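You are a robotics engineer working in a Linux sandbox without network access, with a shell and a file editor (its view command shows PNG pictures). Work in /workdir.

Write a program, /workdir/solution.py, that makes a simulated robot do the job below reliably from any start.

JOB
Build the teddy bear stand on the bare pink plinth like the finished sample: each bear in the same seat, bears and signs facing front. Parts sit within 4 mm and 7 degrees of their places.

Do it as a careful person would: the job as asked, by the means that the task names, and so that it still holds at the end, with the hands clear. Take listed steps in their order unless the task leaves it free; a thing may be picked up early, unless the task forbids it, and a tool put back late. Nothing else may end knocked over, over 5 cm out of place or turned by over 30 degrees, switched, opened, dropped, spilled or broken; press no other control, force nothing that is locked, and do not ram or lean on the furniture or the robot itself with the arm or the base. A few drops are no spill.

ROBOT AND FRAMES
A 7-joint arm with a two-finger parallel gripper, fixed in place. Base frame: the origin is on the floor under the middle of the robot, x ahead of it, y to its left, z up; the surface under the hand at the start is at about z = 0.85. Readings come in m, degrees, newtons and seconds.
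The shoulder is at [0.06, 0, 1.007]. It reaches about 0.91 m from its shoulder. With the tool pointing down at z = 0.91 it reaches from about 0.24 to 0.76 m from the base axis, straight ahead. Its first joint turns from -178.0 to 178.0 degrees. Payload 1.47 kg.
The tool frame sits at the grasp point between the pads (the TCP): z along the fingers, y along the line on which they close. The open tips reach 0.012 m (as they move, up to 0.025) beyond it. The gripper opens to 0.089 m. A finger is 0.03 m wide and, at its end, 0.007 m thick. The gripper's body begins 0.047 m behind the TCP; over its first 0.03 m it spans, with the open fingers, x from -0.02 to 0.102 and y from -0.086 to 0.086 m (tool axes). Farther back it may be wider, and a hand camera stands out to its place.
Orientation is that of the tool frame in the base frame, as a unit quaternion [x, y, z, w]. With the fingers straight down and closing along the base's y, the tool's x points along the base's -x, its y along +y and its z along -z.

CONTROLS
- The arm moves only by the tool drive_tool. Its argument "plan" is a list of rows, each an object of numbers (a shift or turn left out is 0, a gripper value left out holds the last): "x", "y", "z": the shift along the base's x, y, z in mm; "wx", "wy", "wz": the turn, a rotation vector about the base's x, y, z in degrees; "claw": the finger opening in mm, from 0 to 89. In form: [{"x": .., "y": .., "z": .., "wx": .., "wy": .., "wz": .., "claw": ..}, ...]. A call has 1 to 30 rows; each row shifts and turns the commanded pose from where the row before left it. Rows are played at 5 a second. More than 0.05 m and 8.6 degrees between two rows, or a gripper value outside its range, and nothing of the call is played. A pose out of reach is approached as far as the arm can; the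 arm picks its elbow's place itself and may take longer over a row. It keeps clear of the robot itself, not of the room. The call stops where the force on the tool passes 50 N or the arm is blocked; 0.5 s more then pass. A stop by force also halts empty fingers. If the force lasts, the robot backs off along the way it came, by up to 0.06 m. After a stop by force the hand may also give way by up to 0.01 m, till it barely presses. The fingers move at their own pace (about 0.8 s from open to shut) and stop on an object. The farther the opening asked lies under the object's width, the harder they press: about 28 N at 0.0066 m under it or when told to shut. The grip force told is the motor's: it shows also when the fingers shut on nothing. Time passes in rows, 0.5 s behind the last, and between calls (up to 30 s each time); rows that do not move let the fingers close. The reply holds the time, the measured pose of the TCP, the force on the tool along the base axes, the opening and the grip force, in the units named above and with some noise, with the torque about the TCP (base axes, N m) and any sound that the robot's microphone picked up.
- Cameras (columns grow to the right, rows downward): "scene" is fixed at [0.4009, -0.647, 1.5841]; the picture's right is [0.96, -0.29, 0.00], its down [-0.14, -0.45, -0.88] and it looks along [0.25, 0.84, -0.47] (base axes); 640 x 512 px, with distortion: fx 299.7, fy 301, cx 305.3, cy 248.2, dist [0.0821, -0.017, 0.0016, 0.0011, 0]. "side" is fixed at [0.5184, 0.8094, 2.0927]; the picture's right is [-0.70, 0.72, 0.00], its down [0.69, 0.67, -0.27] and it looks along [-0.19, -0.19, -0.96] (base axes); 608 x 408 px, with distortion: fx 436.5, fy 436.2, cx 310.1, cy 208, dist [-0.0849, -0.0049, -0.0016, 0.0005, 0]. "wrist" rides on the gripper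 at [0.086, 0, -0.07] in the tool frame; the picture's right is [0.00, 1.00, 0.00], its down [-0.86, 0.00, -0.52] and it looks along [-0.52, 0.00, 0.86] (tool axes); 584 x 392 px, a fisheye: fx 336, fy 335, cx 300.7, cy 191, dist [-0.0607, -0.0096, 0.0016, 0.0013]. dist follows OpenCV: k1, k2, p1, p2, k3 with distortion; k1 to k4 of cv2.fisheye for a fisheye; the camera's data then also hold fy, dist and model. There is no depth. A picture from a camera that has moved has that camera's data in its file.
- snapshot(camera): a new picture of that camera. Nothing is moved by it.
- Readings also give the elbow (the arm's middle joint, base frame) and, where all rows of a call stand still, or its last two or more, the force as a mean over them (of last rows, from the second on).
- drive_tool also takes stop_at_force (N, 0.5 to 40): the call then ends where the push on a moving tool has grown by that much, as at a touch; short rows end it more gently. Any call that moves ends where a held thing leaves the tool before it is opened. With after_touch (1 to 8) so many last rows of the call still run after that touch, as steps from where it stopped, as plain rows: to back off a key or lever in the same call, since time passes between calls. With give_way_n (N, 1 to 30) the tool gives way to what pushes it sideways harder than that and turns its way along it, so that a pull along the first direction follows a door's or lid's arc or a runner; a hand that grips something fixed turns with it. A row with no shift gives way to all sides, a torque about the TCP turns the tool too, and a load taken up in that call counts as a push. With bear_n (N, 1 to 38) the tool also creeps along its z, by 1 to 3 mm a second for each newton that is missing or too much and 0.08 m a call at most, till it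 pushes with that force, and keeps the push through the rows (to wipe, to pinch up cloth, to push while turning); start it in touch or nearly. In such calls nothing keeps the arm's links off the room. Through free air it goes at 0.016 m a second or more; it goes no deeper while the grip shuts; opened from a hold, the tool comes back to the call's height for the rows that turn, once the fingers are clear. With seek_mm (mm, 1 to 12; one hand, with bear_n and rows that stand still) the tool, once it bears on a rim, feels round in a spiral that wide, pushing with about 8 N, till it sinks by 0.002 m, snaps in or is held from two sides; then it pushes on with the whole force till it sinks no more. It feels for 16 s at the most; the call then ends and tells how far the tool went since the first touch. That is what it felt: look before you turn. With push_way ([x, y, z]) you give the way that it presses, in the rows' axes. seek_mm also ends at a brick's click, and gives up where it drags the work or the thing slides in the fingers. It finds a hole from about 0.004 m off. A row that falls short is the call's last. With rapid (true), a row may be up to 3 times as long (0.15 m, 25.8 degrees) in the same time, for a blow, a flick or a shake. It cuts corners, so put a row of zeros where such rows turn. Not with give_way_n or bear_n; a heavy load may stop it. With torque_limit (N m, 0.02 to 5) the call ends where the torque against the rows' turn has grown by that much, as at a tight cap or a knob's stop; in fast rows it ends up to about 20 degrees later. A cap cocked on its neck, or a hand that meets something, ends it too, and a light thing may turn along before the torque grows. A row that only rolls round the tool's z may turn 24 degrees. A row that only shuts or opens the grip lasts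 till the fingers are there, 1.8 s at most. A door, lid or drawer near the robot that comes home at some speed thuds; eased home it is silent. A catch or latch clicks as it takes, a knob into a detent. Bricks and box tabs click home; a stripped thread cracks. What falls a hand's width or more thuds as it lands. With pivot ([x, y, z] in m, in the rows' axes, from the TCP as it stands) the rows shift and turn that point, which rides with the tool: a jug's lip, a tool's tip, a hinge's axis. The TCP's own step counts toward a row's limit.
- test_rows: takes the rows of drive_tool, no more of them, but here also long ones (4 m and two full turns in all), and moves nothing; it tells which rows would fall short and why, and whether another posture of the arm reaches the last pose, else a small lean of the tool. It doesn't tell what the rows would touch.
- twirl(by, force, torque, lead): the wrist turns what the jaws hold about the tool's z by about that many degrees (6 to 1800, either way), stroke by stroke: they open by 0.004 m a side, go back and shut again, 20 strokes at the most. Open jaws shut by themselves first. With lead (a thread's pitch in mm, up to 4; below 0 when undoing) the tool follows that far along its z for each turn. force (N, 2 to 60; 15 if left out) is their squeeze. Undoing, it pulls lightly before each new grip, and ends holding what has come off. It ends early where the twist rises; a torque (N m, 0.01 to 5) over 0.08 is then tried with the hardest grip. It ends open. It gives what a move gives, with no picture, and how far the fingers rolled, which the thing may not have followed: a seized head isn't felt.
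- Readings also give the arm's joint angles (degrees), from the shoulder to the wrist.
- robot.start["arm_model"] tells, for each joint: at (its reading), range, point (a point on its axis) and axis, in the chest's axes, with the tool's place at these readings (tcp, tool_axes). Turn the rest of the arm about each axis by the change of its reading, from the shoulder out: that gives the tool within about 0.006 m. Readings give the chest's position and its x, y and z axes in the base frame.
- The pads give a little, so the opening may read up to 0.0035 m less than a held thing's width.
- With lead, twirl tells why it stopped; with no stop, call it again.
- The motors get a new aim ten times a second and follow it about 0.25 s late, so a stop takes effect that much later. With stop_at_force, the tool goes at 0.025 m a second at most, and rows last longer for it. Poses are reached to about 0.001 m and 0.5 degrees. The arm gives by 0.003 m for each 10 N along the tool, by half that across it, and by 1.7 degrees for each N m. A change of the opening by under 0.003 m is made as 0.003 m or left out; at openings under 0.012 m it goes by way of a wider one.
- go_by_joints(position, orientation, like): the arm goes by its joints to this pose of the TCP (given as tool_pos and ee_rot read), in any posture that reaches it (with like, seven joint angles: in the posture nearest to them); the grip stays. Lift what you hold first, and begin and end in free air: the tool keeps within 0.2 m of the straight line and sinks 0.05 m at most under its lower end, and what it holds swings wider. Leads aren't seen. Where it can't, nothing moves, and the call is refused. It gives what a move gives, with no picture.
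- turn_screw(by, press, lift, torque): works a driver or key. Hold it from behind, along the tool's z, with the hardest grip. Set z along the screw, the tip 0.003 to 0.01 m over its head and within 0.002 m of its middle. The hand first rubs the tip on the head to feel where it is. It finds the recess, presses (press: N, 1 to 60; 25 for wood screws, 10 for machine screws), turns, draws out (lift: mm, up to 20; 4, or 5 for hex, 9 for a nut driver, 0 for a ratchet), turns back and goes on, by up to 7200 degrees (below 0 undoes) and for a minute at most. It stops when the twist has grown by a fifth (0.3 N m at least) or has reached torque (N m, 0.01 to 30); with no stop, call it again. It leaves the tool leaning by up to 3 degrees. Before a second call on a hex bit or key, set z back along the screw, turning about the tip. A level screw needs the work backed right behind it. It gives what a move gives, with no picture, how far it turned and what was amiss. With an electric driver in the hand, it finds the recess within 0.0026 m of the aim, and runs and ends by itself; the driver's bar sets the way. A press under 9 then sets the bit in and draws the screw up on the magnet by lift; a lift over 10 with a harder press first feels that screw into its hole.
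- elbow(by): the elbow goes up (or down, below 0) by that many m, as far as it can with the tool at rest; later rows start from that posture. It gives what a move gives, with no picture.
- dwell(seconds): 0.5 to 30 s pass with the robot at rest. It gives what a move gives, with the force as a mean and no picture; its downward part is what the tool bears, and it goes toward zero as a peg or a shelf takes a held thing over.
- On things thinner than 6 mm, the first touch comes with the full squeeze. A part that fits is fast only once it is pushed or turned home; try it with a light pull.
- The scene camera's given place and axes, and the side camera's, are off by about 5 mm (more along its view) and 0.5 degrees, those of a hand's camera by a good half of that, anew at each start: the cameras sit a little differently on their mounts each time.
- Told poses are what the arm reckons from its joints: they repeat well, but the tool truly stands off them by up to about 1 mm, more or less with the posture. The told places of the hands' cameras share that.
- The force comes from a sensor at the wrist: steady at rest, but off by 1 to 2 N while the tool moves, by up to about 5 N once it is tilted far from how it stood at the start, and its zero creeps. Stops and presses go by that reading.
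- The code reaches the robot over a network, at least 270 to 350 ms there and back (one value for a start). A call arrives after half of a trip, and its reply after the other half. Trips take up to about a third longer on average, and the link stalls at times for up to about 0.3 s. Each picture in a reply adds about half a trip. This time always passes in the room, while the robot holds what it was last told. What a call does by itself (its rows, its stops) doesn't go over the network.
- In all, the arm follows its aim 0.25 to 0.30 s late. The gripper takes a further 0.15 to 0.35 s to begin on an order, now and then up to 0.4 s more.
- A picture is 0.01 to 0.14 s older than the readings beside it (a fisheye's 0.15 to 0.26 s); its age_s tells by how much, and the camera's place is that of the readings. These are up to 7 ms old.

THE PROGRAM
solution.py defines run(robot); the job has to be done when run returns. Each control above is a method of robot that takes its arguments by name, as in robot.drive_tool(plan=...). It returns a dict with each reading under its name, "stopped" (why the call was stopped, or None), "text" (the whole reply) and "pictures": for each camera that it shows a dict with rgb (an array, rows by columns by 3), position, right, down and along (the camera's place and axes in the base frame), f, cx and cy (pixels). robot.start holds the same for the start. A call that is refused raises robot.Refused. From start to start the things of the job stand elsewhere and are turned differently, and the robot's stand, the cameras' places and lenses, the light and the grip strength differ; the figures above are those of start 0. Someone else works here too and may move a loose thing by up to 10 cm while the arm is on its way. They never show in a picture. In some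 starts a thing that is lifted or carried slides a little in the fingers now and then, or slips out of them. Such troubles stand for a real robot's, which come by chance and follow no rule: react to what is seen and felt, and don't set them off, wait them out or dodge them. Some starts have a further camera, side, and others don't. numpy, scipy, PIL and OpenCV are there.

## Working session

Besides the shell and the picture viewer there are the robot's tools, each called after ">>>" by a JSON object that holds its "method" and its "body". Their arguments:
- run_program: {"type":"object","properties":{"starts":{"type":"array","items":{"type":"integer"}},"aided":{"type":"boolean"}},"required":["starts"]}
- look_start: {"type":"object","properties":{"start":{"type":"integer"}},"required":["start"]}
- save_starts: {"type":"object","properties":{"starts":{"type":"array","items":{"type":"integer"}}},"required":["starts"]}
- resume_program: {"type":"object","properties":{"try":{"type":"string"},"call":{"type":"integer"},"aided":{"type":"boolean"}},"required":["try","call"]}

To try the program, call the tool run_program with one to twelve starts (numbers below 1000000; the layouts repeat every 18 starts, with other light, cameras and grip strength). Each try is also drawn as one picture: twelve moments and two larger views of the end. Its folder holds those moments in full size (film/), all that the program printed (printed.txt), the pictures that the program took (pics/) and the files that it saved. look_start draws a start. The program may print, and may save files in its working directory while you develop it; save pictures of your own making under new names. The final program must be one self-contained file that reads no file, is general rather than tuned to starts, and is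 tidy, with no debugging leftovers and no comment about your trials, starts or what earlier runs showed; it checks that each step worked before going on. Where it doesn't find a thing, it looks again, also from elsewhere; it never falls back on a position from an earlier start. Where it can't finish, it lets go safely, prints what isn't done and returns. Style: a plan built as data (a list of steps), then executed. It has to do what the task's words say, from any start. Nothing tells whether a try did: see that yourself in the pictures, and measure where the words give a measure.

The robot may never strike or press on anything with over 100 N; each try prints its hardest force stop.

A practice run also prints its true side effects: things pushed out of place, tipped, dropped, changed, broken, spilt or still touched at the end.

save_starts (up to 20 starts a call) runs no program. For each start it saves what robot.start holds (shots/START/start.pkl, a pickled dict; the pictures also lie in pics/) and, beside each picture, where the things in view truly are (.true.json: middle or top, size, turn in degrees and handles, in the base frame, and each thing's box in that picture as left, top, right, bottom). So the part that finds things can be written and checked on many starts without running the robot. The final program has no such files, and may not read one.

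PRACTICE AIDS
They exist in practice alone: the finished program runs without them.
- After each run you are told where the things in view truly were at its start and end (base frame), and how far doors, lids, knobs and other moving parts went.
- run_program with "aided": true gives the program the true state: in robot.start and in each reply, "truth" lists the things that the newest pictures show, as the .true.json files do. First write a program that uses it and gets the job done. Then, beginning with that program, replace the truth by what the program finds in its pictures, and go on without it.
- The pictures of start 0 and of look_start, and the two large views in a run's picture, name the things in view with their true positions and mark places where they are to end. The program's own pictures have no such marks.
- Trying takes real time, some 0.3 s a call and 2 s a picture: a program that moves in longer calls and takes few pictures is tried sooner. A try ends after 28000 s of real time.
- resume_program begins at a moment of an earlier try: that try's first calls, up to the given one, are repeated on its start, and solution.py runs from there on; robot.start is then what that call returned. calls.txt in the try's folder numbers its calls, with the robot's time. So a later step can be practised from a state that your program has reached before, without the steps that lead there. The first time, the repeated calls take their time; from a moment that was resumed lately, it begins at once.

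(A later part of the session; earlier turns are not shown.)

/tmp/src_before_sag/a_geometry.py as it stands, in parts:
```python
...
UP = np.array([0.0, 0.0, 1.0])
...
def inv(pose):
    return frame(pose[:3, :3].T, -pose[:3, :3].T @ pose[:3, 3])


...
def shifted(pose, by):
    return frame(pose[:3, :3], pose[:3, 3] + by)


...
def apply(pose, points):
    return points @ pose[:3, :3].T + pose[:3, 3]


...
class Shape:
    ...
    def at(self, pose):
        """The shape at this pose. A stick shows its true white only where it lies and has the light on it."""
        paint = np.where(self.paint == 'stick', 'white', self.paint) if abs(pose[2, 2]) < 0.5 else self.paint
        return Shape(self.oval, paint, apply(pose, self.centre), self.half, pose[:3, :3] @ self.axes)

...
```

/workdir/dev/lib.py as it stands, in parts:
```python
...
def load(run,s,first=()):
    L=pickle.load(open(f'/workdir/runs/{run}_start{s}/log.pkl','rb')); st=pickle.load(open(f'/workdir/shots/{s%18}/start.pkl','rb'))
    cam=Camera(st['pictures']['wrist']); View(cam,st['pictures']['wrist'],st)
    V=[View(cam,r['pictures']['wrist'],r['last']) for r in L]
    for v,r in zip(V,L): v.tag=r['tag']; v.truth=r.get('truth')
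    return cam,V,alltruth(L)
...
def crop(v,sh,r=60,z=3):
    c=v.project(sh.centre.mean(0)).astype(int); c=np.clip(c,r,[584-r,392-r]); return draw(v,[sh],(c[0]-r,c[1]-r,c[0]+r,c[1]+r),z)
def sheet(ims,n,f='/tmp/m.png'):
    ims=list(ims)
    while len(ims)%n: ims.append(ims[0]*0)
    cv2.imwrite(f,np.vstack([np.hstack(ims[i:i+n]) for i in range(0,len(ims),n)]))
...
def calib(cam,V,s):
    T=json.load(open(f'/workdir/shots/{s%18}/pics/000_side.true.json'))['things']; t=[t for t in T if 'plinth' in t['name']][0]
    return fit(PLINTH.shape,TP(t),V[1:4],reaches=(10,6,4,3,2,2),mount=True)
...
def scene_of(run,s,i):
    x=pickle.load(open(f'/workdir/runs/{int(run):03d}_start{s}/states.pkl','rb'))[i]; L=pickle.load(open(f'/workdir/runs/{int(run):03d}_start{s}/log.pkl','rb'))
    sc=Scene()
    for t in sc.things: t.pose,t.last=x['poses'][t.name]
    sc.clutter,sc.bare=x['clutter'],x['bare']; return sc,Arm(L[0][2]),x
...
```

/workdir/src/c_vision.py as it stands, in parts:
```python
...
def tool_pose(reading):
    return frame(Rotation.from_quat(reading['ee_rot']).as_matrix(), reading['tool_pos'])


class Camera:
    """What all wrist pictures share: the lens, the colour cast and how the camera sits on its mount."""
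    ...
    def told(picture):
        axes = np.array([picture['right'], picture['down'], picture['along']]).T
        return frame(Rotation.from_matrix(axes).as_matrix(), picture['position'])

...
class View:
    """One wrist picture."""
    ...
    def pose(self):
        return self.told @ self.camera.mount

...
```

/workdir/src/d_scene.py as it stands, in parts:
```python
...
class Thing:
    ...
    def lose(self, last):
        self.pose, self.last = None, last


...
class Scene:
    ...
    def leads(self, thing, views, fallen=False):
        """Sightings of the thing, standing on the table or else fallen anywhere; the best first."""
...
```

>>> {"method": "run_program", "body": {"starts": [100,101,102,103,104,105,106,107,108,109,110,111]}}

```text
start 100: the program ran to its end; ended at 711 s after 410 calls; force stops 0; side effects: none; picture: runs/036_start100/film.png
truly, at the start (base frame, m): bear stand plinth middle [0.295, 0.366, 0.863], turned -45.0 degrees; short post middle [0.091, 0.761, 0.887], turned -173.0 degrees; short post middle [0.32, 0.553, 0.887], turned -119.0 degrees; tall post middle [0.12, 0.581, 0.92], turned -64.0 degrees; long step middle [0.05, 0.495, 0.856], turned -44.0 degrees; square step middle [0.652, 0.03, 0.856], turned -155.0 degrees; heart sign middle [0.195, 0.564, 0.936], turned -64.0 degrees; sale sign middle [0.153, 0.65, 0.943], turned -64.0 degrees; pocket bear middle [0.541, 0.049, 0.887], turned -31.0 degrees; pocket bear middle [0.55, 0.184, 0.887], turned -14.0 degrees; pocket bear middle [0.385, 0.191, 0.887], turned -26.0 degrees; pocket bear middle [0.675, 0.137, 0.887], turned -39.0 degrees; pocket bear middle [0.474, 0.125, 0.887], turned -76.0 degrees; pocket bear middle [0.481,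 0.281, 0.887], turned -70.0 degrees; post holder middle [0.145, 0.593, 0.862], turned -64.0 degrees; little teddy bear middle [0.205, 0.755, 0.904]
truly, at the end (base frame, m): bear stand plinth middle [0.295, 0.366, 0.863], turned -45.0 degrees; short post middle [0.359, 0.309, 0.895], turned 45.0 degrees; short post middle [0.238, 0.429, 0.895], turned -135.0 degrees; tall post middle [0.342, 0.413, 0.922], turned -45.0 degrees; long step middle [0.299, 0.369, 0.927], turned -45.0 degrees; square step middle [0.342, 0.413, 0.982], turned -135.0 degrees; heart sign middle [0.275, 0.488, 0.938], turned -45.0 degrees; sale sign middle [0.417, 0.347, 0.945], turned -45.0 degrees; pocket bear middle [0.341, 0.413, 1.025], turned -45.0 degrees; pocket bear middle [0.27, 0.395, 0.97], turned -45.0 degrees; pocket bear middle [0.324, 0.342, 0.97], turned -45.0 degrees; pocket bear middle [0.197, 0.381, 0.913], turned -44.0 degrees; pocket bear middle [0.253, 0.324, 0.913], turned -46.0 degrees; pocket bear middle [0.309, 0.267, 0.913], turned -45.0 degrees; post holder middle [0.145, 0.593, 0.862], turned -64.0 degrees; little teddy bear middle [0.539, 0.424, 0.907]
long step: the long step is not as it was
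long step: stopped in row 4: the held thing left the tool; the commanded pose is now the measured one
The stand is built.

start 101: the program ran to its end; ended at 683 s after 407 calls; force stops 0; side effects: none; picture: runs/036_start101/film.png
truly, at the start (base frame, m): bear stand plinth middle [0.401, 0.382, 0.863], turned -53.0 degrees; short post middle [0.426, 0.678, 0.887], turned 36.0 degrees; short post middle [0.54, 0.543, 0.887], turned 132.0 degrees; tall post middle [0.233, 0.583, 0.92], turned -52.0 degrees; long step middle [0.131, 0.575, 0.856], turned -46.0 degrees; square step middle [0.777, 0.039, 0.856], turned 146.0 degrees; heart sign middle [0.309, 0.583, 0.936], turned -52.0 degrees; sale sign middle [0.25, 0.658, 0.943], turned -52.0 degrees; pocket bear middle [0.666, 0.026, 0.887], turned -46.0 degrees; pocket bear middle [0.678, 0.236, 0.887], turned -19.0 degrees; pocket bear middle [0.504, 0.193, 0.887], turned 40.0 degrees; pocket bear middle [0.745, 0.149, 0.887], turned -49.0 degrees; pocket bear middle [0.593, 0.143, 0.887], turned -50.0 degrees; pocket bear middle [0.588, 0.266, 0.887], turned -39.0 degrees
truly, at the end (base frame, m): bear stand plinth middle [0.401, 0.382, 0.863], turned -53.0 degrees; short post middle [0.456, 0.316, 0.895], turned 37.0 degrees; short post middle [0.352, 0.452, 0.895], turned 128.0 degrees; tall post middle [0.453, 0.422, 0.922], turned -52.0 degrees; long step middle [0.404, 0.384, 0.927], turned -53.0 degrees; square step middle [0.454, 0.422, 0.982], turned -142.0 degrees; heart sign middle [0.397, 0.505, 0.938], turned -52.0 degrees; sale sign middle [0.519, 0.345, 0.945], turned -53.0 degrees; pocket bear middle [0.453, 0.421, 1.025], turned -52.0 degrees; pocket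 bear middle [0.381, 0.414, 0.97], turned -53.0 degrees; pocket bear middle [0.427, 0.354, 0.97], turned -52.0 degrees; pocket bear middle [0.305, 0.409, 0.913], turned -53.0 degrees; pocket bear middle [0.353, 0.345, 0.913], turned -52.0 degrees; pocket bear middle [0.401, 0.281, 0.913], turned -53.0 degrees; post holder middle [0.255, 0.601, 0.862], turned -52.0 degrees; little teddy bear middle [0.645, 0.46, 0.907]
The stand is built.

start 102: the program ran to its end; ended at 637 s after 377 calls; force stops 0; side effects: none; picture: runs/036_start102/film.png
truly, at the start (base frame, m): bear stand plinth middle [0.31, 0.428, 0.863], turned -42.0 degrees; short post middle [0.182, 0.553, 0.887], turned -74.0 degrees; short post middle [0.176, 0.725, 0.887], turned -83.0 degrees; tall post middle [0.112, 0.643, 0.92], turned -45.0 degrees; long step middle [0.045, 0.576, 0.856], turned -46.0 degrees; square step middle [0.704, 0.08, 0.856], turned 2.0 degrees; heart sign middle [0.189, 0.651, 0.936], turned -45.0 degrees; sale sign middle [0.121, 0.719, 0.943], turned -45.0 degrees; pocket bear middle [0.543, 0.099, 0.887], turned -37.0 degrees; pocket bear middle [0.565, 0.272, 0.887], turned -33.0 degrees; pocket bear middle [0.4, 0.236, 0.887], turned -24.0 degrees; pocket bear middle [0.664, 0.227, 0.887], turned -71.0 degrees; pocket bear middle [0.476, 0.191, 0.887], turned -51.0 degrees; pocket bear middle [0.457, 0.301, 0.887], turned -54.0 degrees; post holder middle [0.132, 0.663, 0.862], turned -45.0 degrees
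truly, at the end (base frame, m): bear stand plinth middle [0.31, 0.428, 0.863], turned -42.0 degrees; short post middle [0.25, 0.488, 0.895], turned -132.0 degrees; short post middle [0.376, 0.374, 0.895], turned 138.0 degrees; tall post middle [0.354, 0.477, 0.922], turned -42.0 degrees; long step middle [0.312, 0.431, 0.927], turned -42.0 degrees; square step middle [0.354, 0.477, 0.982], turned 48.0 degrees; heart sign middle [0.284, 0.548, 0.938], turned -42.0 degrees; sale sign middle [0.433, 0.415, 0.945], turned -42.0 degrees; pocket bear middle [0.354, 0.478, 1.025], turned -41.0 degrees; pocket bear middle [0.284, 0.456, 0.97], turned -41.0 degrees; pocket bear middle [0.341, 0.405, 0.97], turned -41.0 degrees; pocket bear middle [0.211, 0.437, 0.913], turned -41.0 degrees; pocket bear middle [0.27, 0.383, 0.913], turned -42.0 degrees; pocket bear middle [0.33, 0.33, 0.913], turned -41.0 degrees; post holder middle [0.132, 0.663, 0.862], turned -45.0 degrees; little teddy bear middle [0.539, 0.495, 0.907]
The stand is built.

start 103: the program ran to its end; ended at 774 s after 440 calls; force stops 0; side effects: none; picture: runs/036_start103/film.png
truly, at the start (base frame, m): bear stand plinth middle [0.289, 0.436, 0.863], turned -46.0 degrees; short post middle [0.047, 0.75, 0.887], turned 94.0 degrees; short post middle [0.405, 0.524, 0.887], turned -121.0 degrees; tall post middle [0.127, 0.634, 0.92], turned -50.0 degrees; long step middle [0.006, 0.589, 0.856], turned -44.0 degrees; square step middle [0.721, 0.1, 0.856], turned 113.0 degrees; heart sign middle [0.204, 0.636, 0.936], turned -50.0 degrees; sale sign middle [0.142, 0.71, 0.943], turned -50.0 degrees; pocket bear middle [0.566, 0.129, 0.887], turned -44.0 degrees; pocket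 bear middle [0.581, 0.273, 0.887], turned -45.0 degrees; pocket bear middle [0.43, 0.238, 0.887], turned -20.0 degrees; pocket bear middle [0.637, 0.188, 0.887], turned -47.0 degrees; pocket bear middle [0.492, 0.174, 0.887], turned -148.0 degrees; pocket bear middle [0.516, 0.383, 0.887], turned -54.0 degrees
truly, at the end (base frame, m): bear stand plinth middle [0.289, 0.436, 0.863], turned -46.0 degrees; short post middle [0.351, 0.377, 0.895], turned 134.0 degrees; short post middle [0.233, 0.499, 0.895], turned -136.0 degrees; tall post middle [0.337, 0.481, 0.922], turned -46.0 degrees; long step middle [0.292, 0.439, 0.927], turned -46.0 degrees; square step middle [0.337, 0.481, 0.982], turned 134.0 degrees; heart sign middle [0.272, 0.557, 0.938], turned -47.0 degrees; sale sign middle [0.411, 0.413, 0.945], turned -46.0 degrees; pocket bear middle [0.336, 0.481, 1.025], turned -46.0 degrees; pocket bear middle [0.265, 0.466, 0.97], turned -46.0 degrees; pocket bear middle [0.318, 0.41, 0.97], turned -46.0 degrees; pocket bear middle [0.191, 0.452, 0.913], turned -46.0 degrees; pocket bear middle [0.246, 0.395, 0.913], turned -47.0 degrees; pocket bear middle [0.301, 0.335, 0.913], turned -46.0 degrees; post holder middle [0.148, 0.652, 0.862], turned -50.0 degrees; little teddy bear middle [0.539, 0.495, 0.907]
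white bear: the white bear has moved
The stand is built.

start 104: the program ran to its end; ended at 693 s after 403 calls; force stops 0; side effects: none; picture: runs/036_start104/film.png
truly, at the start (base frame, m): bear stand plinth middle [0.326, 0.43, 0.863], turned -45.0 degrees; short post middle [0.111, 0.514, 0.887], turned -132.0 degrees; short post middle [0.381, 0.689, 0.887], turned -166.0 degrees; tall post middle [0.168, 0.637, 0.92], turned -46.0 degrees; long step middle [0.119, 0.586, 0.856], turned -44.0 degrees; square step middle [0.702, -0.026, 0.856], turned -68.0 degrees; heart sign middle [0.244, 0.645, 0.936], turned -46.0 degrees; sale sign middle [0.177, 0.713, 0.943], turned -46.0 degrees; pocket bear middle [0.64, 0.111, 0.887], turned -37.0 degrees; pocket bear middle [0.617, 0.256, 0.887], turned -20.0 degrees; pocket bear middle [0.462, 0.256, 0.887], turned -128.0 degrees; pocket bear middle [0.708, 0.192, 0.887], turned -21.0 degrees; pocket bear middle [0.522, 0.188, 0.887], turned -170.0 degrees; pocket bear middle [0.52, 0.364, 0.887], turned -47.0 degrees; post holder middle [0.187, 0.657, 0.862], turned -46.0 degrees
truly, at the end (base frame, m): bear stand plinth middle [0.326, 0.43, 0.863], turned -45.0 degrees; short post middle [0.389, 0.374, 0.895], turned -135.0 degrees; short post middle [0.268, 0.493, 0.895], turned 135.0 degrees; tall post middle [0.373, 0.477, 0.922], turned -44.0 degrees; long step middle [0.329, 0.433, 0.927], turned -45.0 degrees; square step middle [0.372, 0.477, 0.982], turned -45.0 degrees; heart sign middle [0.306, 0.551, 0.938], turned -45.0 degrees; sale sign middle [0.448, 0.411, 0.945], turned -45.0 degrees; pocket bear middle [0.372, 0.477, 1.025], turned -44.0 degrees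; pocket bear middle [0.301, 0.459, 0.97], turned -45.0 degrees; pocket bear middle [0.356, 0.406, 0.97], turned -44.0 degrees; pocket bear middle [0.227, 0.444, 0.913], turned -44.0 degrees; pocket bear middle [0.284, 0.388, 0.913], turned -46.0 degrees; pocket bear middle [0.34, 0.331, 0.913], turned -46.0 degrees; post holder middle [0.188, 0.657, 0.862], turned -46.0 degrees; little teddy bear middle [0.609, 0.495, 0.907]
The stand is built.

start 105: the program ran to its end; ended at 744 s after 411 calls; force stops 0; side effects: none; picture: runs/036_start105/film.png
truly, at the start (base frame, m): bear stand plinth middle [0.278, 0.417, 0.863], turned -49.0 degrees; short post middle [0.095, 0.724, 0.887], turned -177.0 degrees; short post middle [-0.064, 0.537, 0.887], turned 151.0 degrees; tall post middle [0.066, 0.609, 0.92], turned -46.0 degrees; long step middle [0.013, 0.55, 0.856], turned -44.0 degrees; square step middle [0.709, -0.033, 0.856], turned -57.0 degrees; heart sign middle [0.142, 0.616, 0.936], turned -46.0 degrees; sale sign middle [0.076, 0.685, 0.943], turned -46.0 degrees; pocket bear middle [0.524, 0.025, 0.887], turned -27.0 degrees; pocket bear middle [0.533, 0.233, 0.887], turned -152.0 degrees; pocket bear middle [0.384, 0.22, 0.887], turned -31.0 degrees; pocket bear middle [0.579, 0.151, 0.887], turned 160.0 degrees; pocket bear middle [0.452, 0.16, 0.887], turned -80.0 degrees; pocket bear middle [0.482, 0.327, 0.887], turned -50.0 degrees; little teddy bear middle [0.503, 0.46, 0.907]; post holder middle [0.086, 0.628, 0.862], turned -46.0 degrees
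truly, at the end (base frame, m): bear stand plinth middle [0.278, 0.417, 0.863], turned -49.0 degrees; short post middle [0.337, 0.355, 0.895], turned 41.0 degrees; short post middle [0.225, 0.484, 0.895], turned 130.0 degrees; tall post middle [0.328, 0.46, 0.922], turned -49.0 degrees; long step middle [0.28, 0.42, 0.927], turned -49.0 degrees; square step middle [0.328, 0.461, 0.982], turned -50.0 degrees; heart sign middle [0.267, 0.54, 0.938], turned -50.0 degrees; sale sign middle [0.397, 0.388, 0.945], turned -49.0 degrees; pocket bear middle [0.327, 0.46, 1.025], turned -48.0 degrees; pocket bear middle [0.255, 0.448, 0.97], turned -49.0 degrees; pocket bear middle [0.304, 0.39, 0.97], turned -49.0 degrees; pocket bear middle [0.18, 0.438, 0.913], turned -49.0 degrees; pocket bear middle [0.233, 0.378, 0.913], turned -49.0 degrees; pocket bear middle [0.284, 0.317, 0.913], turned -50.0 degrees; post holder middle [0.086, 0.628, 0.862], turned -46.0 degrees; little teddy bear middle [0.503, 0.46, 0.907]
left post: the left post is not where it was
square step: the square step is not as it was
The stand is built.

start 106: the program ran to its end; ended at 717 s after 402 calls; force stops 0; side effects: none; picture: runs/036_start106/film.png
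truly, at the start (base frame, m): bear stand plinth middle [0.457, 0.386, 0.863], turned -47.0 degrees; short post middle [0.237, 0.744, 0.887], turned -180.0 degrees; short post middle [0.273, 0.361, 0.887], turned 164.0 degrees; tall post middle [0.284, 0.58, 0.92], turned -58.0 degrees; long step middle [0.165, 0.55, 0.856], turned -47.0 degrees; square step middle [0.737, 0.092, 0.856], turned -166.0 degrees; heart sign middle [0.36, 0.572, 0.936], turned -58.0 degrees; sale sign middle [0.309, 0.653, 0.943], turned -58.0 degrees; pocket bear middle [0.672, 0.017, 0.887], turned -23.0 degrees; pocket bear middle [0.693, 0.218, 0.887], turned -62.0 degrees; pocket bear middle [0.523, 0.155, 0.887], turned -29.0 degrees; pocket bear middle [0.814, 0.173, 0.887], turned -76.0 degrees; pocket bear middle [0.61, 0.092, 0.887], turned -41.0 degrees; pocket bear middle [0.589, 0.24, 0.887], turned -107.0 degrees
truly, at the end (base frame, m): bear stand plinth middle [0.457, 0.386, 0.863], turned -47.0 degrees; short post middle [0.402, 0.451, 0.895], turned 133.0 degrees; short post middle [0.518, 0.327, 0.895], turned 133.0 degrees; tall post middle [0.505, 0.43, 0.922], turned -47.0 degrees; long step middle [0.459, 0.388, 0.927], turned -47.0 degrees; square step middle [0.505, 0.431, 0.982], turned -137.0 degrees; heart sign middle [0.441, 0.508, 0.938], turned -47.0 degrees; sale sign middle [0.578, 0.362, 0.945], turned -47.0 degrees; pocket bear middle [0.505, 0.431, 1.025], turned -48.0 degrees; pocket bear middle [0.433, 0.416, 0.97], turned -47.0 degrees; pocket bear middle [0.485, 0.36, 0.97], turned -47.0 degrees; pocket bear middle [0.358, 0.403, 0.913], turned -47.0 degrees; pocket bear middle [0.413, 0.345, 0.913], turned -47.0 degrees; pocket bear middle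 [0.467, 0.287, 0.913], turned -48.0 degrees; little teddy bear middle [0.68, 0.424, 0.907]; post holder middle [0.308, 0.595, 0.862], turned -58.0 degrees
brown bear: the brown bear has moved
The stand is built.

start 107: the program ran to its end; ended at 661 s after 385 calls; force stops 0; side effects: none; picture: runs/036_start107/film.png
truly, at the start (base frame, m): bear stand plinth middle [0.284, 0.44, 0.863], turned -45.0 degrees; short post middle [0.213, 0.728, 0.887], turned 140.0 degrees; short post middle [0.319, 0.671, 0.887], turned 65.0 degrees; tall post middle [0.093, 0.65, 0.92], turned -42.0 degrees; long step middle [0.033, 0.605, 0.856], turned -46.0 degrees; square step middle [0.654, 0.025, 0.856], turned 32.0 degrees; heart sign middle [0.169, 0.662, 0.936], turned -42.0 degrees; sale sign middle [0.097, 0.727, 0.943], turned -42.0 degrees; pocket bear middle [0.543, 0.119, 0.887], turned -34.0 degrees; pocket bear middle [0.532, 0.247, 0.887], turned -3.0 degrees; pocket bear middle [0.38, 0.214, 0.887], turned -50.0 degrees; pocket bear middle [0.633, 0.142, 0.887], turned -46.0 degrees; pocket bear middle [0.468, 0.168, 0.887], turned -76.0 degrees; pocket bear middle [0.439, 0.313, 0.887], turned -56.0 degrees; little teddy bear middle [0.539, 0.495, 0.907]
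truly, at the end (base frame, m): bear stand plinth middle [0.284, 0.44, 0.863], turned -45.0 degrees; short post middle [0.347, 0.383, 0.895], turned -136.0 degrees; short post middle [0.226, 0.504, 0.895], turned 45.0 degrees; tall post middle [0.331, 0.487, 0.922], turned -45.0 degrees; long step middle [0.287, 0.443, 0.927], turned -45.0 degrees; square step middle [0.331, 0.487, 0.982], turned 44.0 degrees; heart sign middle [0.265, 0.562, 0.938], turned -45.0 degrees; sale sign middle [0.406, 0.419, 0.945], turned -45.0 degrees; pocket bear middle [0.33, 0.487, 1.025], turned -46.0 degrees; pocket bear middle [0.26, 0.47, 0.97], turned -46.0 degrees; pocket bear middle [0.313, 0.415, 0.97], turned -44.0 degrees; pocket bear middle [0.185, 0.456, 0.913], turned -45.0 degrees; pocket bear middle [0.241, 0.398, 0.913], turned -45.0 degrees; pocket bear middle [0.297, 0.341, 0.913], turned -46.0 degrees; post holder middle [0.112, 0.671, 0.862], turned -42.0 degrees; little teddy bear middle [0.539, 0.495, 0.907]
The stand is built.

start 108: the program ran to its end; ended at 710 s after 406 calls; force stops 0; side effects: none; picture: runs/036_start108/film.png
truly, at the start (base frame, m): bear stand plinth middle [0.286, 0.435, 0.863], turned -49.0 degrees; short post middle [0.337, 0.719, 0.887], turned 58.0 degrees; short post middle [0.355, 0.566, 0.887], turned 158.0 degrees; tall post middle [0.092, 0.643, 0.92], turned -45.0 degrees; long step middle [0.028, 0.578, 0.856], turned -49.0 degrees; square step middle [0.674, 0.069, 0.856], turned 59.0 degrees; heart sign middle [0.168, 0.651, 0.936], turned -45.0 degrees; sale sign middle [0.101, 0.719, 0.943], turned -45.0 degrees; pocket bear middle [0.538, 0.075, 0.887], turned -31.0 degrees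; pocket bear middle [0.572, 0.277, 0.887], turned -25.0 degrees; pocket bear middle [0.366, 0.237, 0.887], turned -29.0 degrees; pocket bear middle [0.627, 0.182, 0.887], turned -53.0 degrees; pocket bear middle [0.454, 0.196, 0.887], turned -79.0 degrees; pocket bear middle [0.507, 0.349, 0.887], turned -26.0 degrees; little teddy bear middle [0.539, 0.495, 0.907]; post holder middle [0.112, 0.662, 0.862], turned -45.0 degrees
truly, at the end (base frame, m): bear stand plinth middle [0.286, 0.435, 0.863], turned -49.0 degrees; short post middle [0.233, 0.502, 0.895], turned 41.0 degrees; short post middle [0.344, 0.374, 0.895], turned 130.0 degrees; tall post middle [0.335, 0.478, 0.922], turned -49.0 degrees; long step middle [0.289, 0.438, 0.927], turned -49.0 degrees; square step middle [0.336, 0.479, 0.982], turned 131.0 degrees; heart sign middle [0.274, 0.558, 0.938], turned -49.0 degrees; sale sign middle [0.405, 0.407, 0.945], turned -49.0 degrees; pocket bear middle [0.335, 0.477, 1.025], turned -48.0 degrees; pocket bear middle [0.263, 0.466, 0.97], turned -49.0 degrees; pocket bear middle [0.313, 0.408, 0.97], turned -49.0 degrees; pocket bear middle [0.188, 0.456, 0.913], turned -48.0 degrees; pocket bear middle [0.24, 0.396, 0.913], turned -49.0 degrees; pocket bear middle [0.292, 0.336, 0.913], turned -49.0 degrees; post holder middle [0.112, 0.662, 0.862], turned -45.0 degrees; little teddy bear middle [0.539, 0.495, 0.907]
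The stand is built.

start 109: the program ran to its end; ended at 664 s after 390 calls; force stops 0; side effects: none; picture: runs/036_start109/film.png
truly, at the start (base frame, m): bear stand plinth middle [0.303, 0.415, 0.863], turned -46.0 degrees; short post middle [0.342, 0.652, 0.887], turned -3.0 degrees; short post middle [0.369, 0.562, 0.887], turned -151.0 degrees; tall post middle [0.106, 0.654, 0.92], turned -45.0 degrees; long step middle [0.017, 0.593, 0.856], turned -26.0 degrees; square step middle [0.667, 0.256, 0.856], turned -6.0 degrees; heart sign middle [0.182, 0.663, 0.936], turned -45.0 degrees; sale sign middle [0.114, 0.73, 0.943], turned -45.0 degrees; pocket bear middle [0.62, 0.112, 0.887], turned -51.0 degrees; pocket bear middle [0.558, 0.366, 0.887], turned -136.0 degrees; pocket bear middle [0.425, 0.247, 0.887], turned 93.0 degrees; pocket bear middle [0.564, 0.201, 0.887], turned -117.0 degrees; pocket bear middle [0.495, 0.128, 0.887], turned -156.0 degrees; pocket bear middle [0.479, 0.315, 0.887], turned -49.0 degrees; post holder middle [0.126, 0.674, 0.862], turned -45.0 degrees
truly, at the end (base frame, m): bear stand plinth middle [0.303, 0.415, 0.863], turned -46.0 degrees; short post middle [0.246, 0.479, 0.895], turned -46.0 degrees; short post middle [0.364, 0.357, 0.895], turned -136.0 degrees; tall post middle [0.35, 0.461, 0.922], turned -46.0 degrees; long step middle [0.305, 0.418, 0.927], turned -46.0 degrees; square step middle [0.35, 0.461, 0.982], turned -46.0 degrees; heart sign middle [0.284, 0.537, 0.938], turned -46.0 degrees; sale sign middle [0.424, 0.393, 0.945], turned -46.0 degrees; pocket bear middle [0.349, 0.46, 1.025], turned -46.0 degrees; pocket bear middle [0.279, 0.445, 0.97],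 turned -45.0 degrees; pocket bear middle [0.332, 0.39, 0.97], turned -45.0 degrees; pocket bear middle [0.204, 0.431, 0.913], turned -47.0 degrees; pocket bear middle [0.259, 0.373, 0.913], turned -45.0 degrees; pocket bear middle [0.315, 0.316, 0.913], turned -46.0 degrees; post holder middle [0.126, 0.674, 0.862], turned -45.0 degrees; little teddy bear middle [0.539, 0.495, 0.907]
The stand is built.

start 110: the program ran to its end; ended at 2373 s after 1110 calls; force stops 0; side effects: none; picture: runs/036_start110/film.png
truly, at the start (base frame, m): bear stand plinth middle [0.482, 0.166, 0.863], turned -92.0 degrees; short post middle [0.654, 0.171, 0.887], turned 0.0 degrees; short post middle [0.474, 0.559, 0.887], turned -108.0 degrees; tall post middle [0.475, 0.425, 0.92], turned -93.0 degrees; long step middle [0.398, 0.441, 0.856], turned -92.0 degrees; square step middle [0.428, -0.365, 0.856], turned -55.0 degrees; heart sign middle [0.532, 0.374, 0.936], turned -93.0 degrees; sale sign middle [0.537, 0.47, 0.943], turned -93.0 degrees; pocket bear middle [0.373, -0.271, 0.887], turned -85.0 degrees; pocket bear middle [0.566, -0.161, 0.887], turned -83.0 degrees; pocket bear middle [0.398, -0.028, 0.887], turned -63.0 degrees; pocket bear middle [0.527, -0.247, 0.887], turned -78.0 degrees; pocket bear middle [0.484, -0.15, 0.887], turned -88.0 degrees; pocket bear middle [0.552, -0.067, 0.887], turned 80.0 degrees; little teddy bear middle [0.692, -0.157, 0.907]; little teddy bear middle [0.681, 0.019, 0.907]
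truly, at the end (base frame, m): bear stand plinth middle [0.482, 0.166, 0.863], turned -92.0 degrees; short post middle [0.489, 0.252, 0.895], turned -2.0 degrees; short post middle [0.484, 0.082, 0.895], turned -92.0 degrees; tall post middle [0.548, 0.165, 0.922], turned -92.0 degrees; long step middle [0.487, 0.166, 0.927], turned -92.0 degrees; square step middle [0.548, 0.165, 0.982], turned -2.0 degrees; heart sign middle [0.557, 0.265, 0.938], turned -92.0 degrees; sale sign middle [0.551, 0.064, 0.945], turned -92.0 degrees; pocket bear middle [0.548, 0.164, 1.025], turned -91.0 degrees; pocket bear middle [0.486, 0.205, 0.97], turned -91.0 degrees; pocket bear middle [0.486, 0.129, 0.97], turned -90.0 degrees; pocket bear middle [0.562, -0.351, 0.872], turned 17.0 degrees; pocket bear middle [0.439, -0.16, 0.887], turned -2.0 degrees; pocket bear middle [0.419, 0.088, 0.913], turned -92.0 degrees; post holder middle [0.502, 0.424, 0.862], turned -93.0 degrees; little teddy bear middle [0.681, 0.019, 0.907]
red bear: stopped in row 25: the held thing left the tool; the commanded pose is now the measured one
Not in place: yellow bear, red bear.

start 111: the program ran to its end; ended at 685 s after 396 calls; force stops 0; side effects: none; picture: runs/036_start111/film.png
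truly, at the start (base frame, m): bear stand plinth middle [0.385, 0.401, 0.863], turned -45.0 degrees; short post middle [0.344, 0.689, 0.887], turned 169.0 degrees; short post middle [0.098, 0.524, 0.887], turned -35.0 degrees; tall post middle [0.215, 0.608, 0.92], turned -52.0 degrees; long step middle [0.154, 0.55, 0.856], turned -44.0 degrees; square step middle [0.744, 0.013, 0.856], turned -134.0 degrees; heart sign middle [0.292, 0.607, 0.936], turned -52.0 degrees; sale sign middle [0.233, 0.682, 0.943], turned -52.0 degrees; pocket bear middle [0.633, 0.074, 0.887], turned -28.0 degrees; pocket bear middle [0.651, 0.216, 0.887], turned -41.0 degrees; pocket bear middle [0.488, 0.199, 0.887], turned -26.0 degrees; pocket bear middle [0.768, 0.14, 0.887], turned -80.0 degrees; pocket bear middle [0.554, 0.127, 0.887], turned -55.0 degrees; pocket bear middle [0.608, 0.321, 0.887], turned -42.0 degrees; post holder middle [0.237, 0.625, 0.862], turned -52.0 degrees
truly, at the end (base frame, m): bear stand plinth middle [0.385, 0.401, 0.863], turned -45.0 degrees; short post middle [0.449, 0.344, 0.895], turned 45.0 degrees; short post middle [0.328, 0.465, 0.895], turned -45.0 degrees; tall post middle [0.432, 0.447, 0.922], turned -45.0 degrees; long step middle [0.388, 0.404, 0.927], turned -45.0 degrees; square step middle [0.432, 0.448, 0.982], turned -45.0 degrees; heart sign middle [0.366, 0.523, 0.938], turned -45.0 degrees; sale sign middle [0.507, 0.381, 0.945], turned -45.0 degrees; pocket bear middle [0.432, 0.448, 1.025], turned -45.0 degrees; pocket bear middle [0.361, 0.43, 0.97], turned -45.0 degrees; pocket bear middle [0.414, 0.377, 0.97], turned -45.0 degrees; pocket bear middle [0.286, 0.415, 0.913], turned -42.0 degrees; pocket bear middle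 [0.343, 0.359, 0.913], turned -46.0 degrees; pocket bear middle [0.4, 0.302, 0.913], turned -46.0 degrees; post holder middle [0.237, 0.625, 0.862], turned -52.0 degrees; little teddy bear middle [0.645, 0.459, 0.907]
The stand is built.
```

View /workdir/runs/036_start110/film.png

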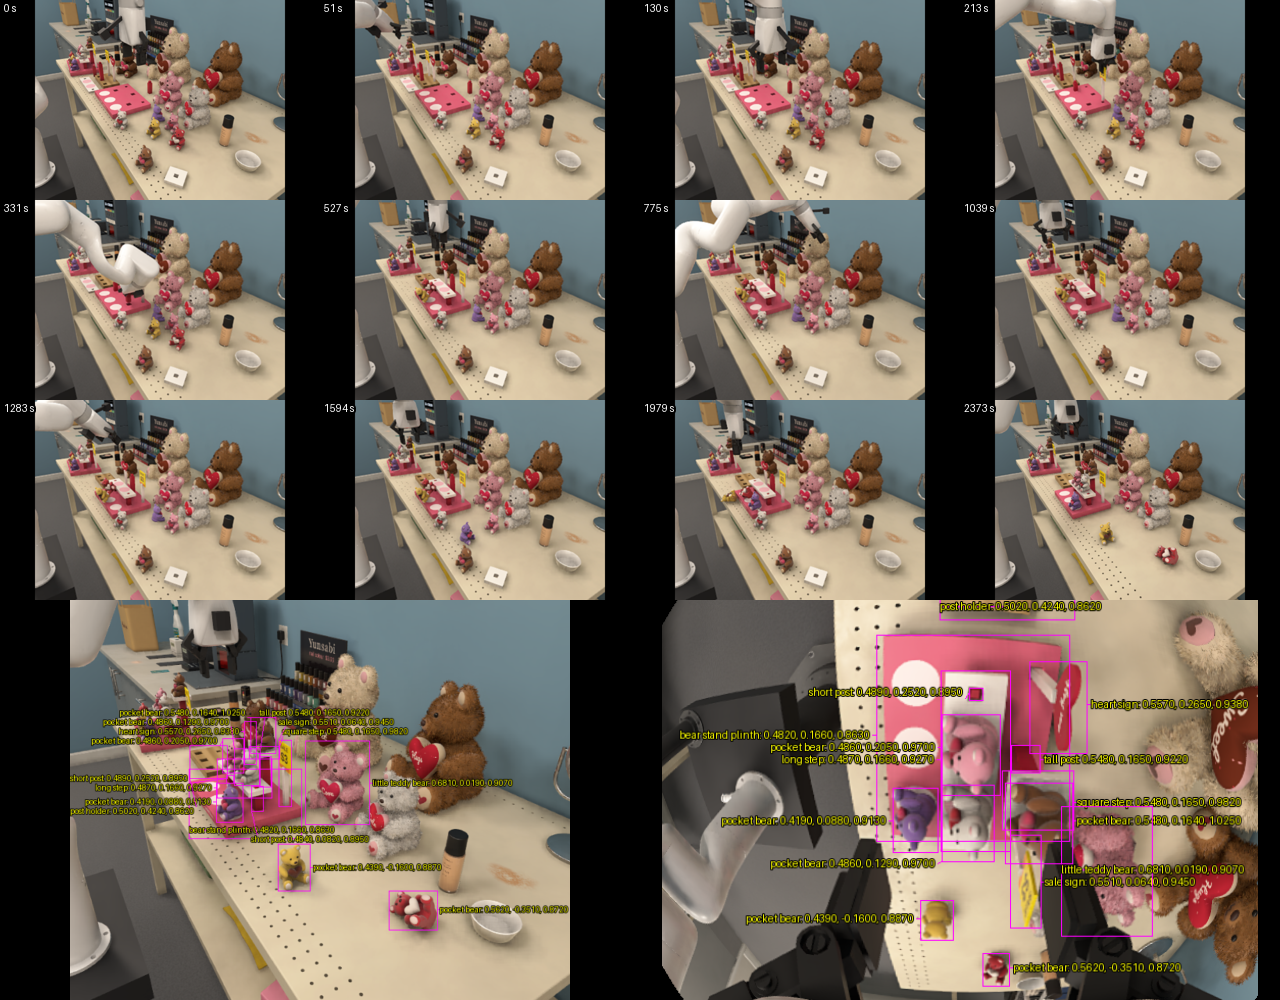

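```bash
cd /workdir && cp solution.py dev/final_036.py && python - <<'E'
import json,glob,re
calls={int(l.split()[0]):l.split() for l in open('runs/036_start110/calls.txt') if l[0].isdigit()}
fs=sorted(glob.glob('runs/036_start110/pics/*_wrist.json'),key=lambda f:int(f.split('/')[-1].split('_')[0]))
print(len(fs), json.load(open(fs[5])).keys())
out=[]
for f in fs:
    n=int(f.split('/')[-1].split('_')[0]); j=json.load(open(f))
    out.append((n,calls.get(n,[0,0])[1],[round(x,2) for x in j['position']]))
for o in out[64:150]: print(o[0],o[1],*o[2],end=' | ')
E
```

```text
358 dict_keys(['position', 'right', 'down', 'along', 'f', 'cx', 'cy', 'fy', 'dist', 'model', 'age_s'])
219 405.4 0.48 0.05 1.06 | 224 415.8 0.4 0.44 1.23 | 226 418.6 0.4 0.44 1.03 | 229 421.7 0.4 0.46 0.98 | 232 427.1 0.4 0.46 0.98 | 236 433.6 0.49 0.19 1.09 | 238 436.3 0.49 0.19 1.07 | 240 438.2 0.49 0.19 1.06 | 244 445.5 0.49 0.19 1.09 | 248 450.4 0.56 -0.15 1.21 | 251 455.3 0.56 -0.15 1.06 | 254 459.5 0.56 -0.15 1.0 | 257 464.8 0.56 -0.15 1.0 | 260 468.6 0.5 0.17 1.06 | 263 473.6 0.5 0.17 1.04 | 265 477.2 0.5 0.16 1.03 | 269 482.9 0.5 0.16 1.07 | 273 493.3 0.51 0.18 1.2 | 275 497.7 0.51 0.18 1.07 | 279 502.9 0.51 0.18 1.01 | 282 507.0 0.51 0.18 1.02 | 285 528.0 0.51 0.17 1.05 | 287 535.5 0.51 0.17 1.03 | 289 540.6 0.51 0.17 1.02 | 293 550.0 0.51 0.17 1.06 | 298 562.1 0.6 -0.23 1.21 | 300 563.6 0.6 -0.23 1.06 | 303 571.8 0.61 -0.23 1.0 | 306 578.3 0.6 -0.23 1.0 | 316 620.4 0.52 0.13 1.31 | 323 635.3 0.35 0.39 1.31 | 327 647.2 0.54 0.06 1.23 | 330 651.9 0.23 0.14 1.3 | 333 656.9 0.4 0.34 1.23 | 336 661.0 0.54 0.06 1.23 | 340 666.2 0.23 0.14 1.3 | 343 670.3 0.4 0.34 1.23 | 346 674.5 0.52 0.13 1.31 | 353 683.0 0.35 0.39 1.31 | 357 719.7 0.55 0.03 1.23 | 360 725.4 0.27 0.18 1.27 | 363 734.3 0.44 0.32 1.23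 | 366 741.8 0.56 0.03 1.24 | 369 747.8 0.25 0.13 1.31 | 372 774.8 0.44 0.32 1.24 | 376 780.0 0.42 -0.29 1.3 | 379 786.8 0.7 -0.28 1.27 | 382 793.0 0.47 -0.06 1.28 | 385 799.0 0.75 0.08 1.27 | 388 805.6 0.45 0.15 1.28 | 391 813.8 0.62 0.42 1.27 | 394 820.4 0.32 0.33 1.28 | 397 827.0 0.34 0.64 1.27 | 401 835.8 0.12 0.41 1.28 | 404 842.2 0.55 0.03 1.23 | 408 881.9 0.27 0.18 1.27 | 411 889.1 0.44 0.32 1.23 | 414 895.4 0.55 0.03 1.23 | 417 904.0 0.29 0.14 1.32 | 420 910.2 0.44 0.32 1.23 | 424 918.5 0.81 0.1 1.25 | 427 926.2 0.65 0.06 1.24 | 430 930.2 0.82 0.06 1.25 | 433 934.5 0.51 0.06 1.23 | 436 938.8 0.25 0.04 1.3 | 439 942.9 0.37 0.34 1.23 | 442 947.0 0.51 0.06 1.23 | 446 951.4 0.25 0.04 1.3 | 449 955.6 0.37 0.34 1.23 | 452 959.8 0.54 0.05 1.22 | 455 986.0 0.27 0.14 1.32 | 458 992.0 0.41 0.34 1.22 | 462 1005.0 0.5 0.07 1.2 | 465 1012.4 0.22 0.14 1.29 | 468 1018.0 0.35 0.34 1.2 | 471 1026.4 0.5 0.06 1.24 | 474 1033.0 0.24 0.14 1.3 | 477 1039.0 0.35 0.34 1.24 | 480 1057.5 0.42 -0.29 1.3 | 484 1066.1 0.7 -0.28 1.27 | 487 1072.7 0.47 -0.06 1.28 | 490 1080.9 0.75 0.08 1.27 | 493 1087.1 0.45 0.15 1.28 | 496 1093.5 0.62 0.42 1.27 | 499 1100.8 0.32 0.33 1.28 | 502 1106.4 0.34 0.64 1.27 | 
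```

```bash
cd /workdir && python - <<'E'
import cv2,numpy as np,glob
ims=[cv2.putText(cv2.imread(f'runs/036_start110/pics/{n:03d}_wrist.png'),str(n),(5,20),0,.7,(0,255,255),2) for n in (316,323,327,330,333,336)]
cv2.imwrite('/tmp/m.png',np.vstack([np.hstack(ims[:3]),np.hstack(ims[3:])]))
import json
calls={int(l.split()[0]):l.split() for l in open('runs/036_start110/calls.txt') if l[0].isdigit()}
fs=sorted(glob.glob('runs/036_start110/pics/*_wrist.json'),key=lambda f:int(f.split('/')[-1].split('_')[0]))
last=0
for f in fs[95:]:
    n=int(f.split('/')[-1].split('_')[0]); j=json.load(open(f)); p=[round(x,2) for x in j['position']]
    if p[2]<1.15: print(n,calls.get(n,[0,0])[1],*p,end=' | ')
E
```

```text
680 1510.4 0.61 -0.08 1.06 | 683 1514.5 0.62 -0.08 1.0 | 686 1518.5 0.62 -0.08 1.0 | 689 1522.6 0.48 -0.22 1.04 | 691 1526.4 0.48 -0.22 1.01 | 696 1533.5 0.48 -0.22 1.04 | 870 1938.7 0.4 -0.08 1.05 | 873 1964.3 0.4 -0.08 0.99 | 876 1968.5 0.4 -0.08 0.99 | 880 1973.6 0.51 0.09 1.05 | 882 1980.2 0.51 0.09 1.03 | 884 1983.2 0.51 0.08 1.02 | 888 1988.5 0.51 0.08 1.06 | 982 2197.4 0.28 0.3 1.02 | 985 2201.6 0.32 0.28 0.99 | 988 2205.1 0.32 0.28 0.99 | 992 2213.1 0.47 -0.28 0.92 | 994 2216.1 0.47 -0.28 0.91 | 999 2224.9 0.47 -0.31 0.92 | 1034 2279.5 0.51 0.23 1.03 | 1037 2285.4 0.5 0.23 0.97 | 1040 2289.0 0.51 0.23 0.97 | 1043 2294.2 0.62 -0.27 0.98 | 1045 2298.1 0.62 -0.27 0.96 | 1050 2310.3 0.63 -0.27 0.99 | 1056 2319.7 0.55 -0.33 1.02 | 1059 2325.1 0.55 -0.33 0.96 | 1062 2329.3 0.55 -0.33 0.96 | 1066 2334.8 0.57 -0.4 1.0 | 1068 2338.6 0.57 -0.41 0.97 | 1073 2349.8 0.57 -0.4 1.01 | 1079 2358.0 0.59 -0.16 1.07 | 1082 2362.0 0.62 -0.15 1.02 | 1085 2366.1 0.62 -0.15 1.02 | 1088 2371.5 0.54 0.2 1.14 | 1090 2372.9 0.54 0.2 1.12 | 1092 0 0.54 0.2 1.1 | 1102 0 0.5 0.02 1.03 | 1105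 0 0.49 0.02 0.98 | 1108 0 0.49 0.02 0.98 | 1111 0 0.58 0.13 1.09 | 1113 0 0.59 0.13 1.07 | 1115 0 0.59 0.13 1.06 | 1119 0 0.59 0.13 1.1 | 1125 0 0.46 -0.42 1.02 | 1128 0 0.47 -0.43 0.96 | 1131 0 0.47 -0.42 0.96 | 1134 0 0.62 0.16 1.13 | 1137 0 0.62 0.16 1.11 | 1139 0 0.62 0.16 1.1 | 1143 0 0.62 0.16 1.13 | 1149 0 0.44 -0.26 1.06 | 1152 0 0.45 -0.26 1.0 | 1155 0 0.45 -0.26 1.0 | 1162 0 0.63 0.16 1.14 | 
```

View /tmp/m.png

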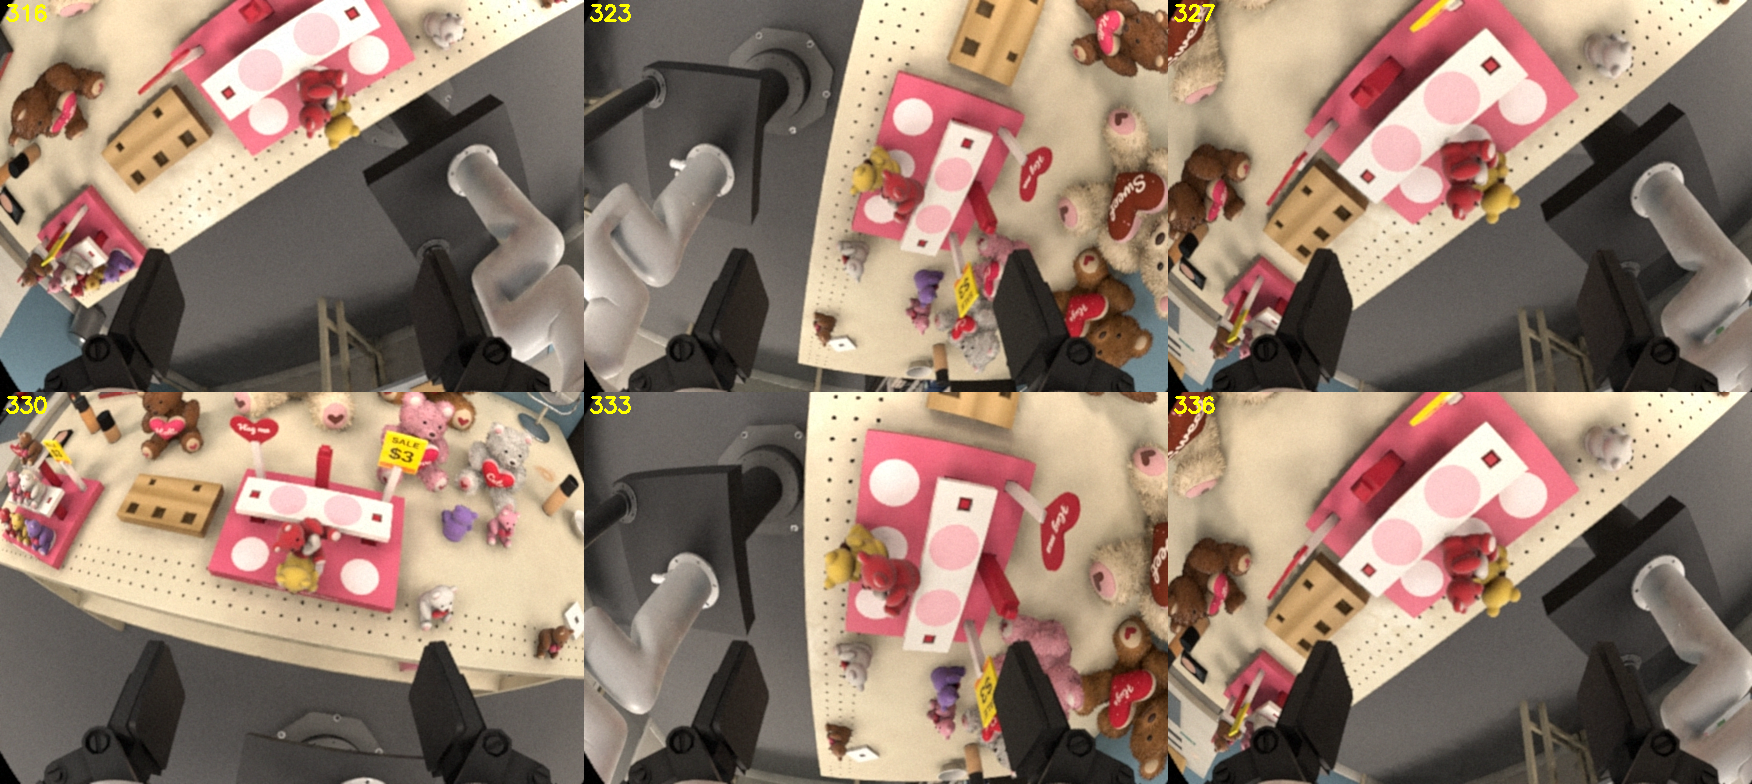

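```bash
cd /workdir && export OMP_NUM_THREADS=1 OPENBLAS_NUM_THREADS=1 && cat >> dev/lib.py <<'E'
def rawviews(run,s):
    """Views of an unaided run from its pics folder, by call number (opening taken as wide)."""
    from PIL import Image
    st=pickle.load(open(f'/workdir/shots/{s%18}/start.pkl','rb')); seat=inv(tool_pose(st))@Camera.told(st['pictures']['wrist']); V={}; cam=None
    for f in sorted(glob.glob(f'/workdir/runs/{run:03d}_start{s}/pics/*_wrist.json'),key=lambda f:int(f.split('/')[-1].split('_')[0])):
        p=json.load(open(f)); p['rgb']=np.array(Image.open(f[:-4]+'png').convert('RGB')); n=int(f.split('/')[-1].split('_')[0])
        if cam is None: cam=Camera(p); seat=inv(tool_pose(st))@Camera.told(p) if np.linalg.norm(np.subtract(p['position'],st['pictures']['wrist']['position']))<.02 else seat
        t=Camera.told(p)@inv(seat); V[n]=View(cam,p,dict(tool_pos=t[:3,3],ee_rot=Rotation.from_matrix(t[:3,:3]).as_quat(),opening=.089))
    return cam,V
E
cat > /tmp/case110.py <<'E'
exec(open('/workdir/dev/lib.py').read())
cam,W=rawviews(36,110); print(calib(cam,list(W.values())[1:],110)[1],cam.mount[:3,3])
sc,arm,x=scene_of(35,74,0)
for p in x['plan']:
    if p[0] in('left post','right post','long step','tall post','sale sign','heart sign','yellow bear'): sc.parts[p[0]].pose=sc.plinth.pose@p[1]
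red,yel=sc.parts['red bear'],sc.parts['yellow bear']
red.lose(shifted(yel.pose,.1*UP)); seat=yel.pose
vs=[W[n] for n in (316,323,327,330,333)]
E
cat > /tmp/t.py <<'E'
exec(open('/tmp/case110.py').read())
yel.lose(yel.pose); ims=[]
for th in (red,yel):
    t=time.time(); ls=sc.leads(th,vs,fallen=True); print(th.name,time.time()-t)
    for l in ls[:2]:
        print(apply(l.pose,th.kind.middle),l.colour,l.outline); ims+=[crop(v,th.kind.shape.at(l.pose),60,2) for v in vs]
sheet(ims,5)
E
python /tmp/t.py
```

```text
0.9192387 [ 0.002 -0.    -0.002]
    red bear [0.42  0.168 0.908] 0.36 0.27 83
    red bear [0.42  0.168 0.916] 0.36 0.27 83
    red bear [0.43  0.166 0.916] 0.37 0.26 81
    red bear [0.43  0.162 0.908] 0.39 0.24 89
    red bear [0.59  0.114 0.89 ] -0.15 0.15 0
    red bear [0.594 0.11  0.882] -0.18 0.16 0
    red bear [0.634 0.186 0.89 ] -0.2 0.11 98
    red bear [0.642 0.182 0.882] -0.16 0.08 0
    red bear [0.634 0.25  0.89 ] -0.15 0.14 109
    red bear [0.638 0.246 0.882] -0.11 0.12 77
    red bear [0.69 0.29 0.89] 0 0 0
    red bear [0.698 0.294 0.882] 0 0 0
    red bear [0.694 0.346 0.89 ] 0 0 0
    red bear [0.874 0.074 0.89 ] 0 0 0
red bear 35.48168897628784
[0.424 0.167 0.908] 0.35763718174635023 0.27188912
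[0.424 0.167 0.908] 0.35763718174635023 0.27188912
    yellow bear [0.42  0.168 0.908] 0.21 0.2 129
    yellow bear [0.42  0.168 0.916] 0.21 0.2 129
    yellow bear [0.458 0.422 0.906] 0 0 0
    yellow bear [0.462 0.454 0.906] 0 0 0
    yellow bear [ 0.614 -0.054  0.89 ] 0 0 0
    yellow bear [ 0.618 -0.062  0.882] 0 0 0
    yellow bear [ 0.634 -0.118  0.89 ] 0 0 0
    yellow bear [ 0.642 -0.13   0.882] 0 0 0
    yellow bear [0.842 0.078 0.89 ] 0.17 0.0 0.0
    yellow bear [0.85  0.07  0.882] 0 0 0
yellow bear 16.835148572921753
```

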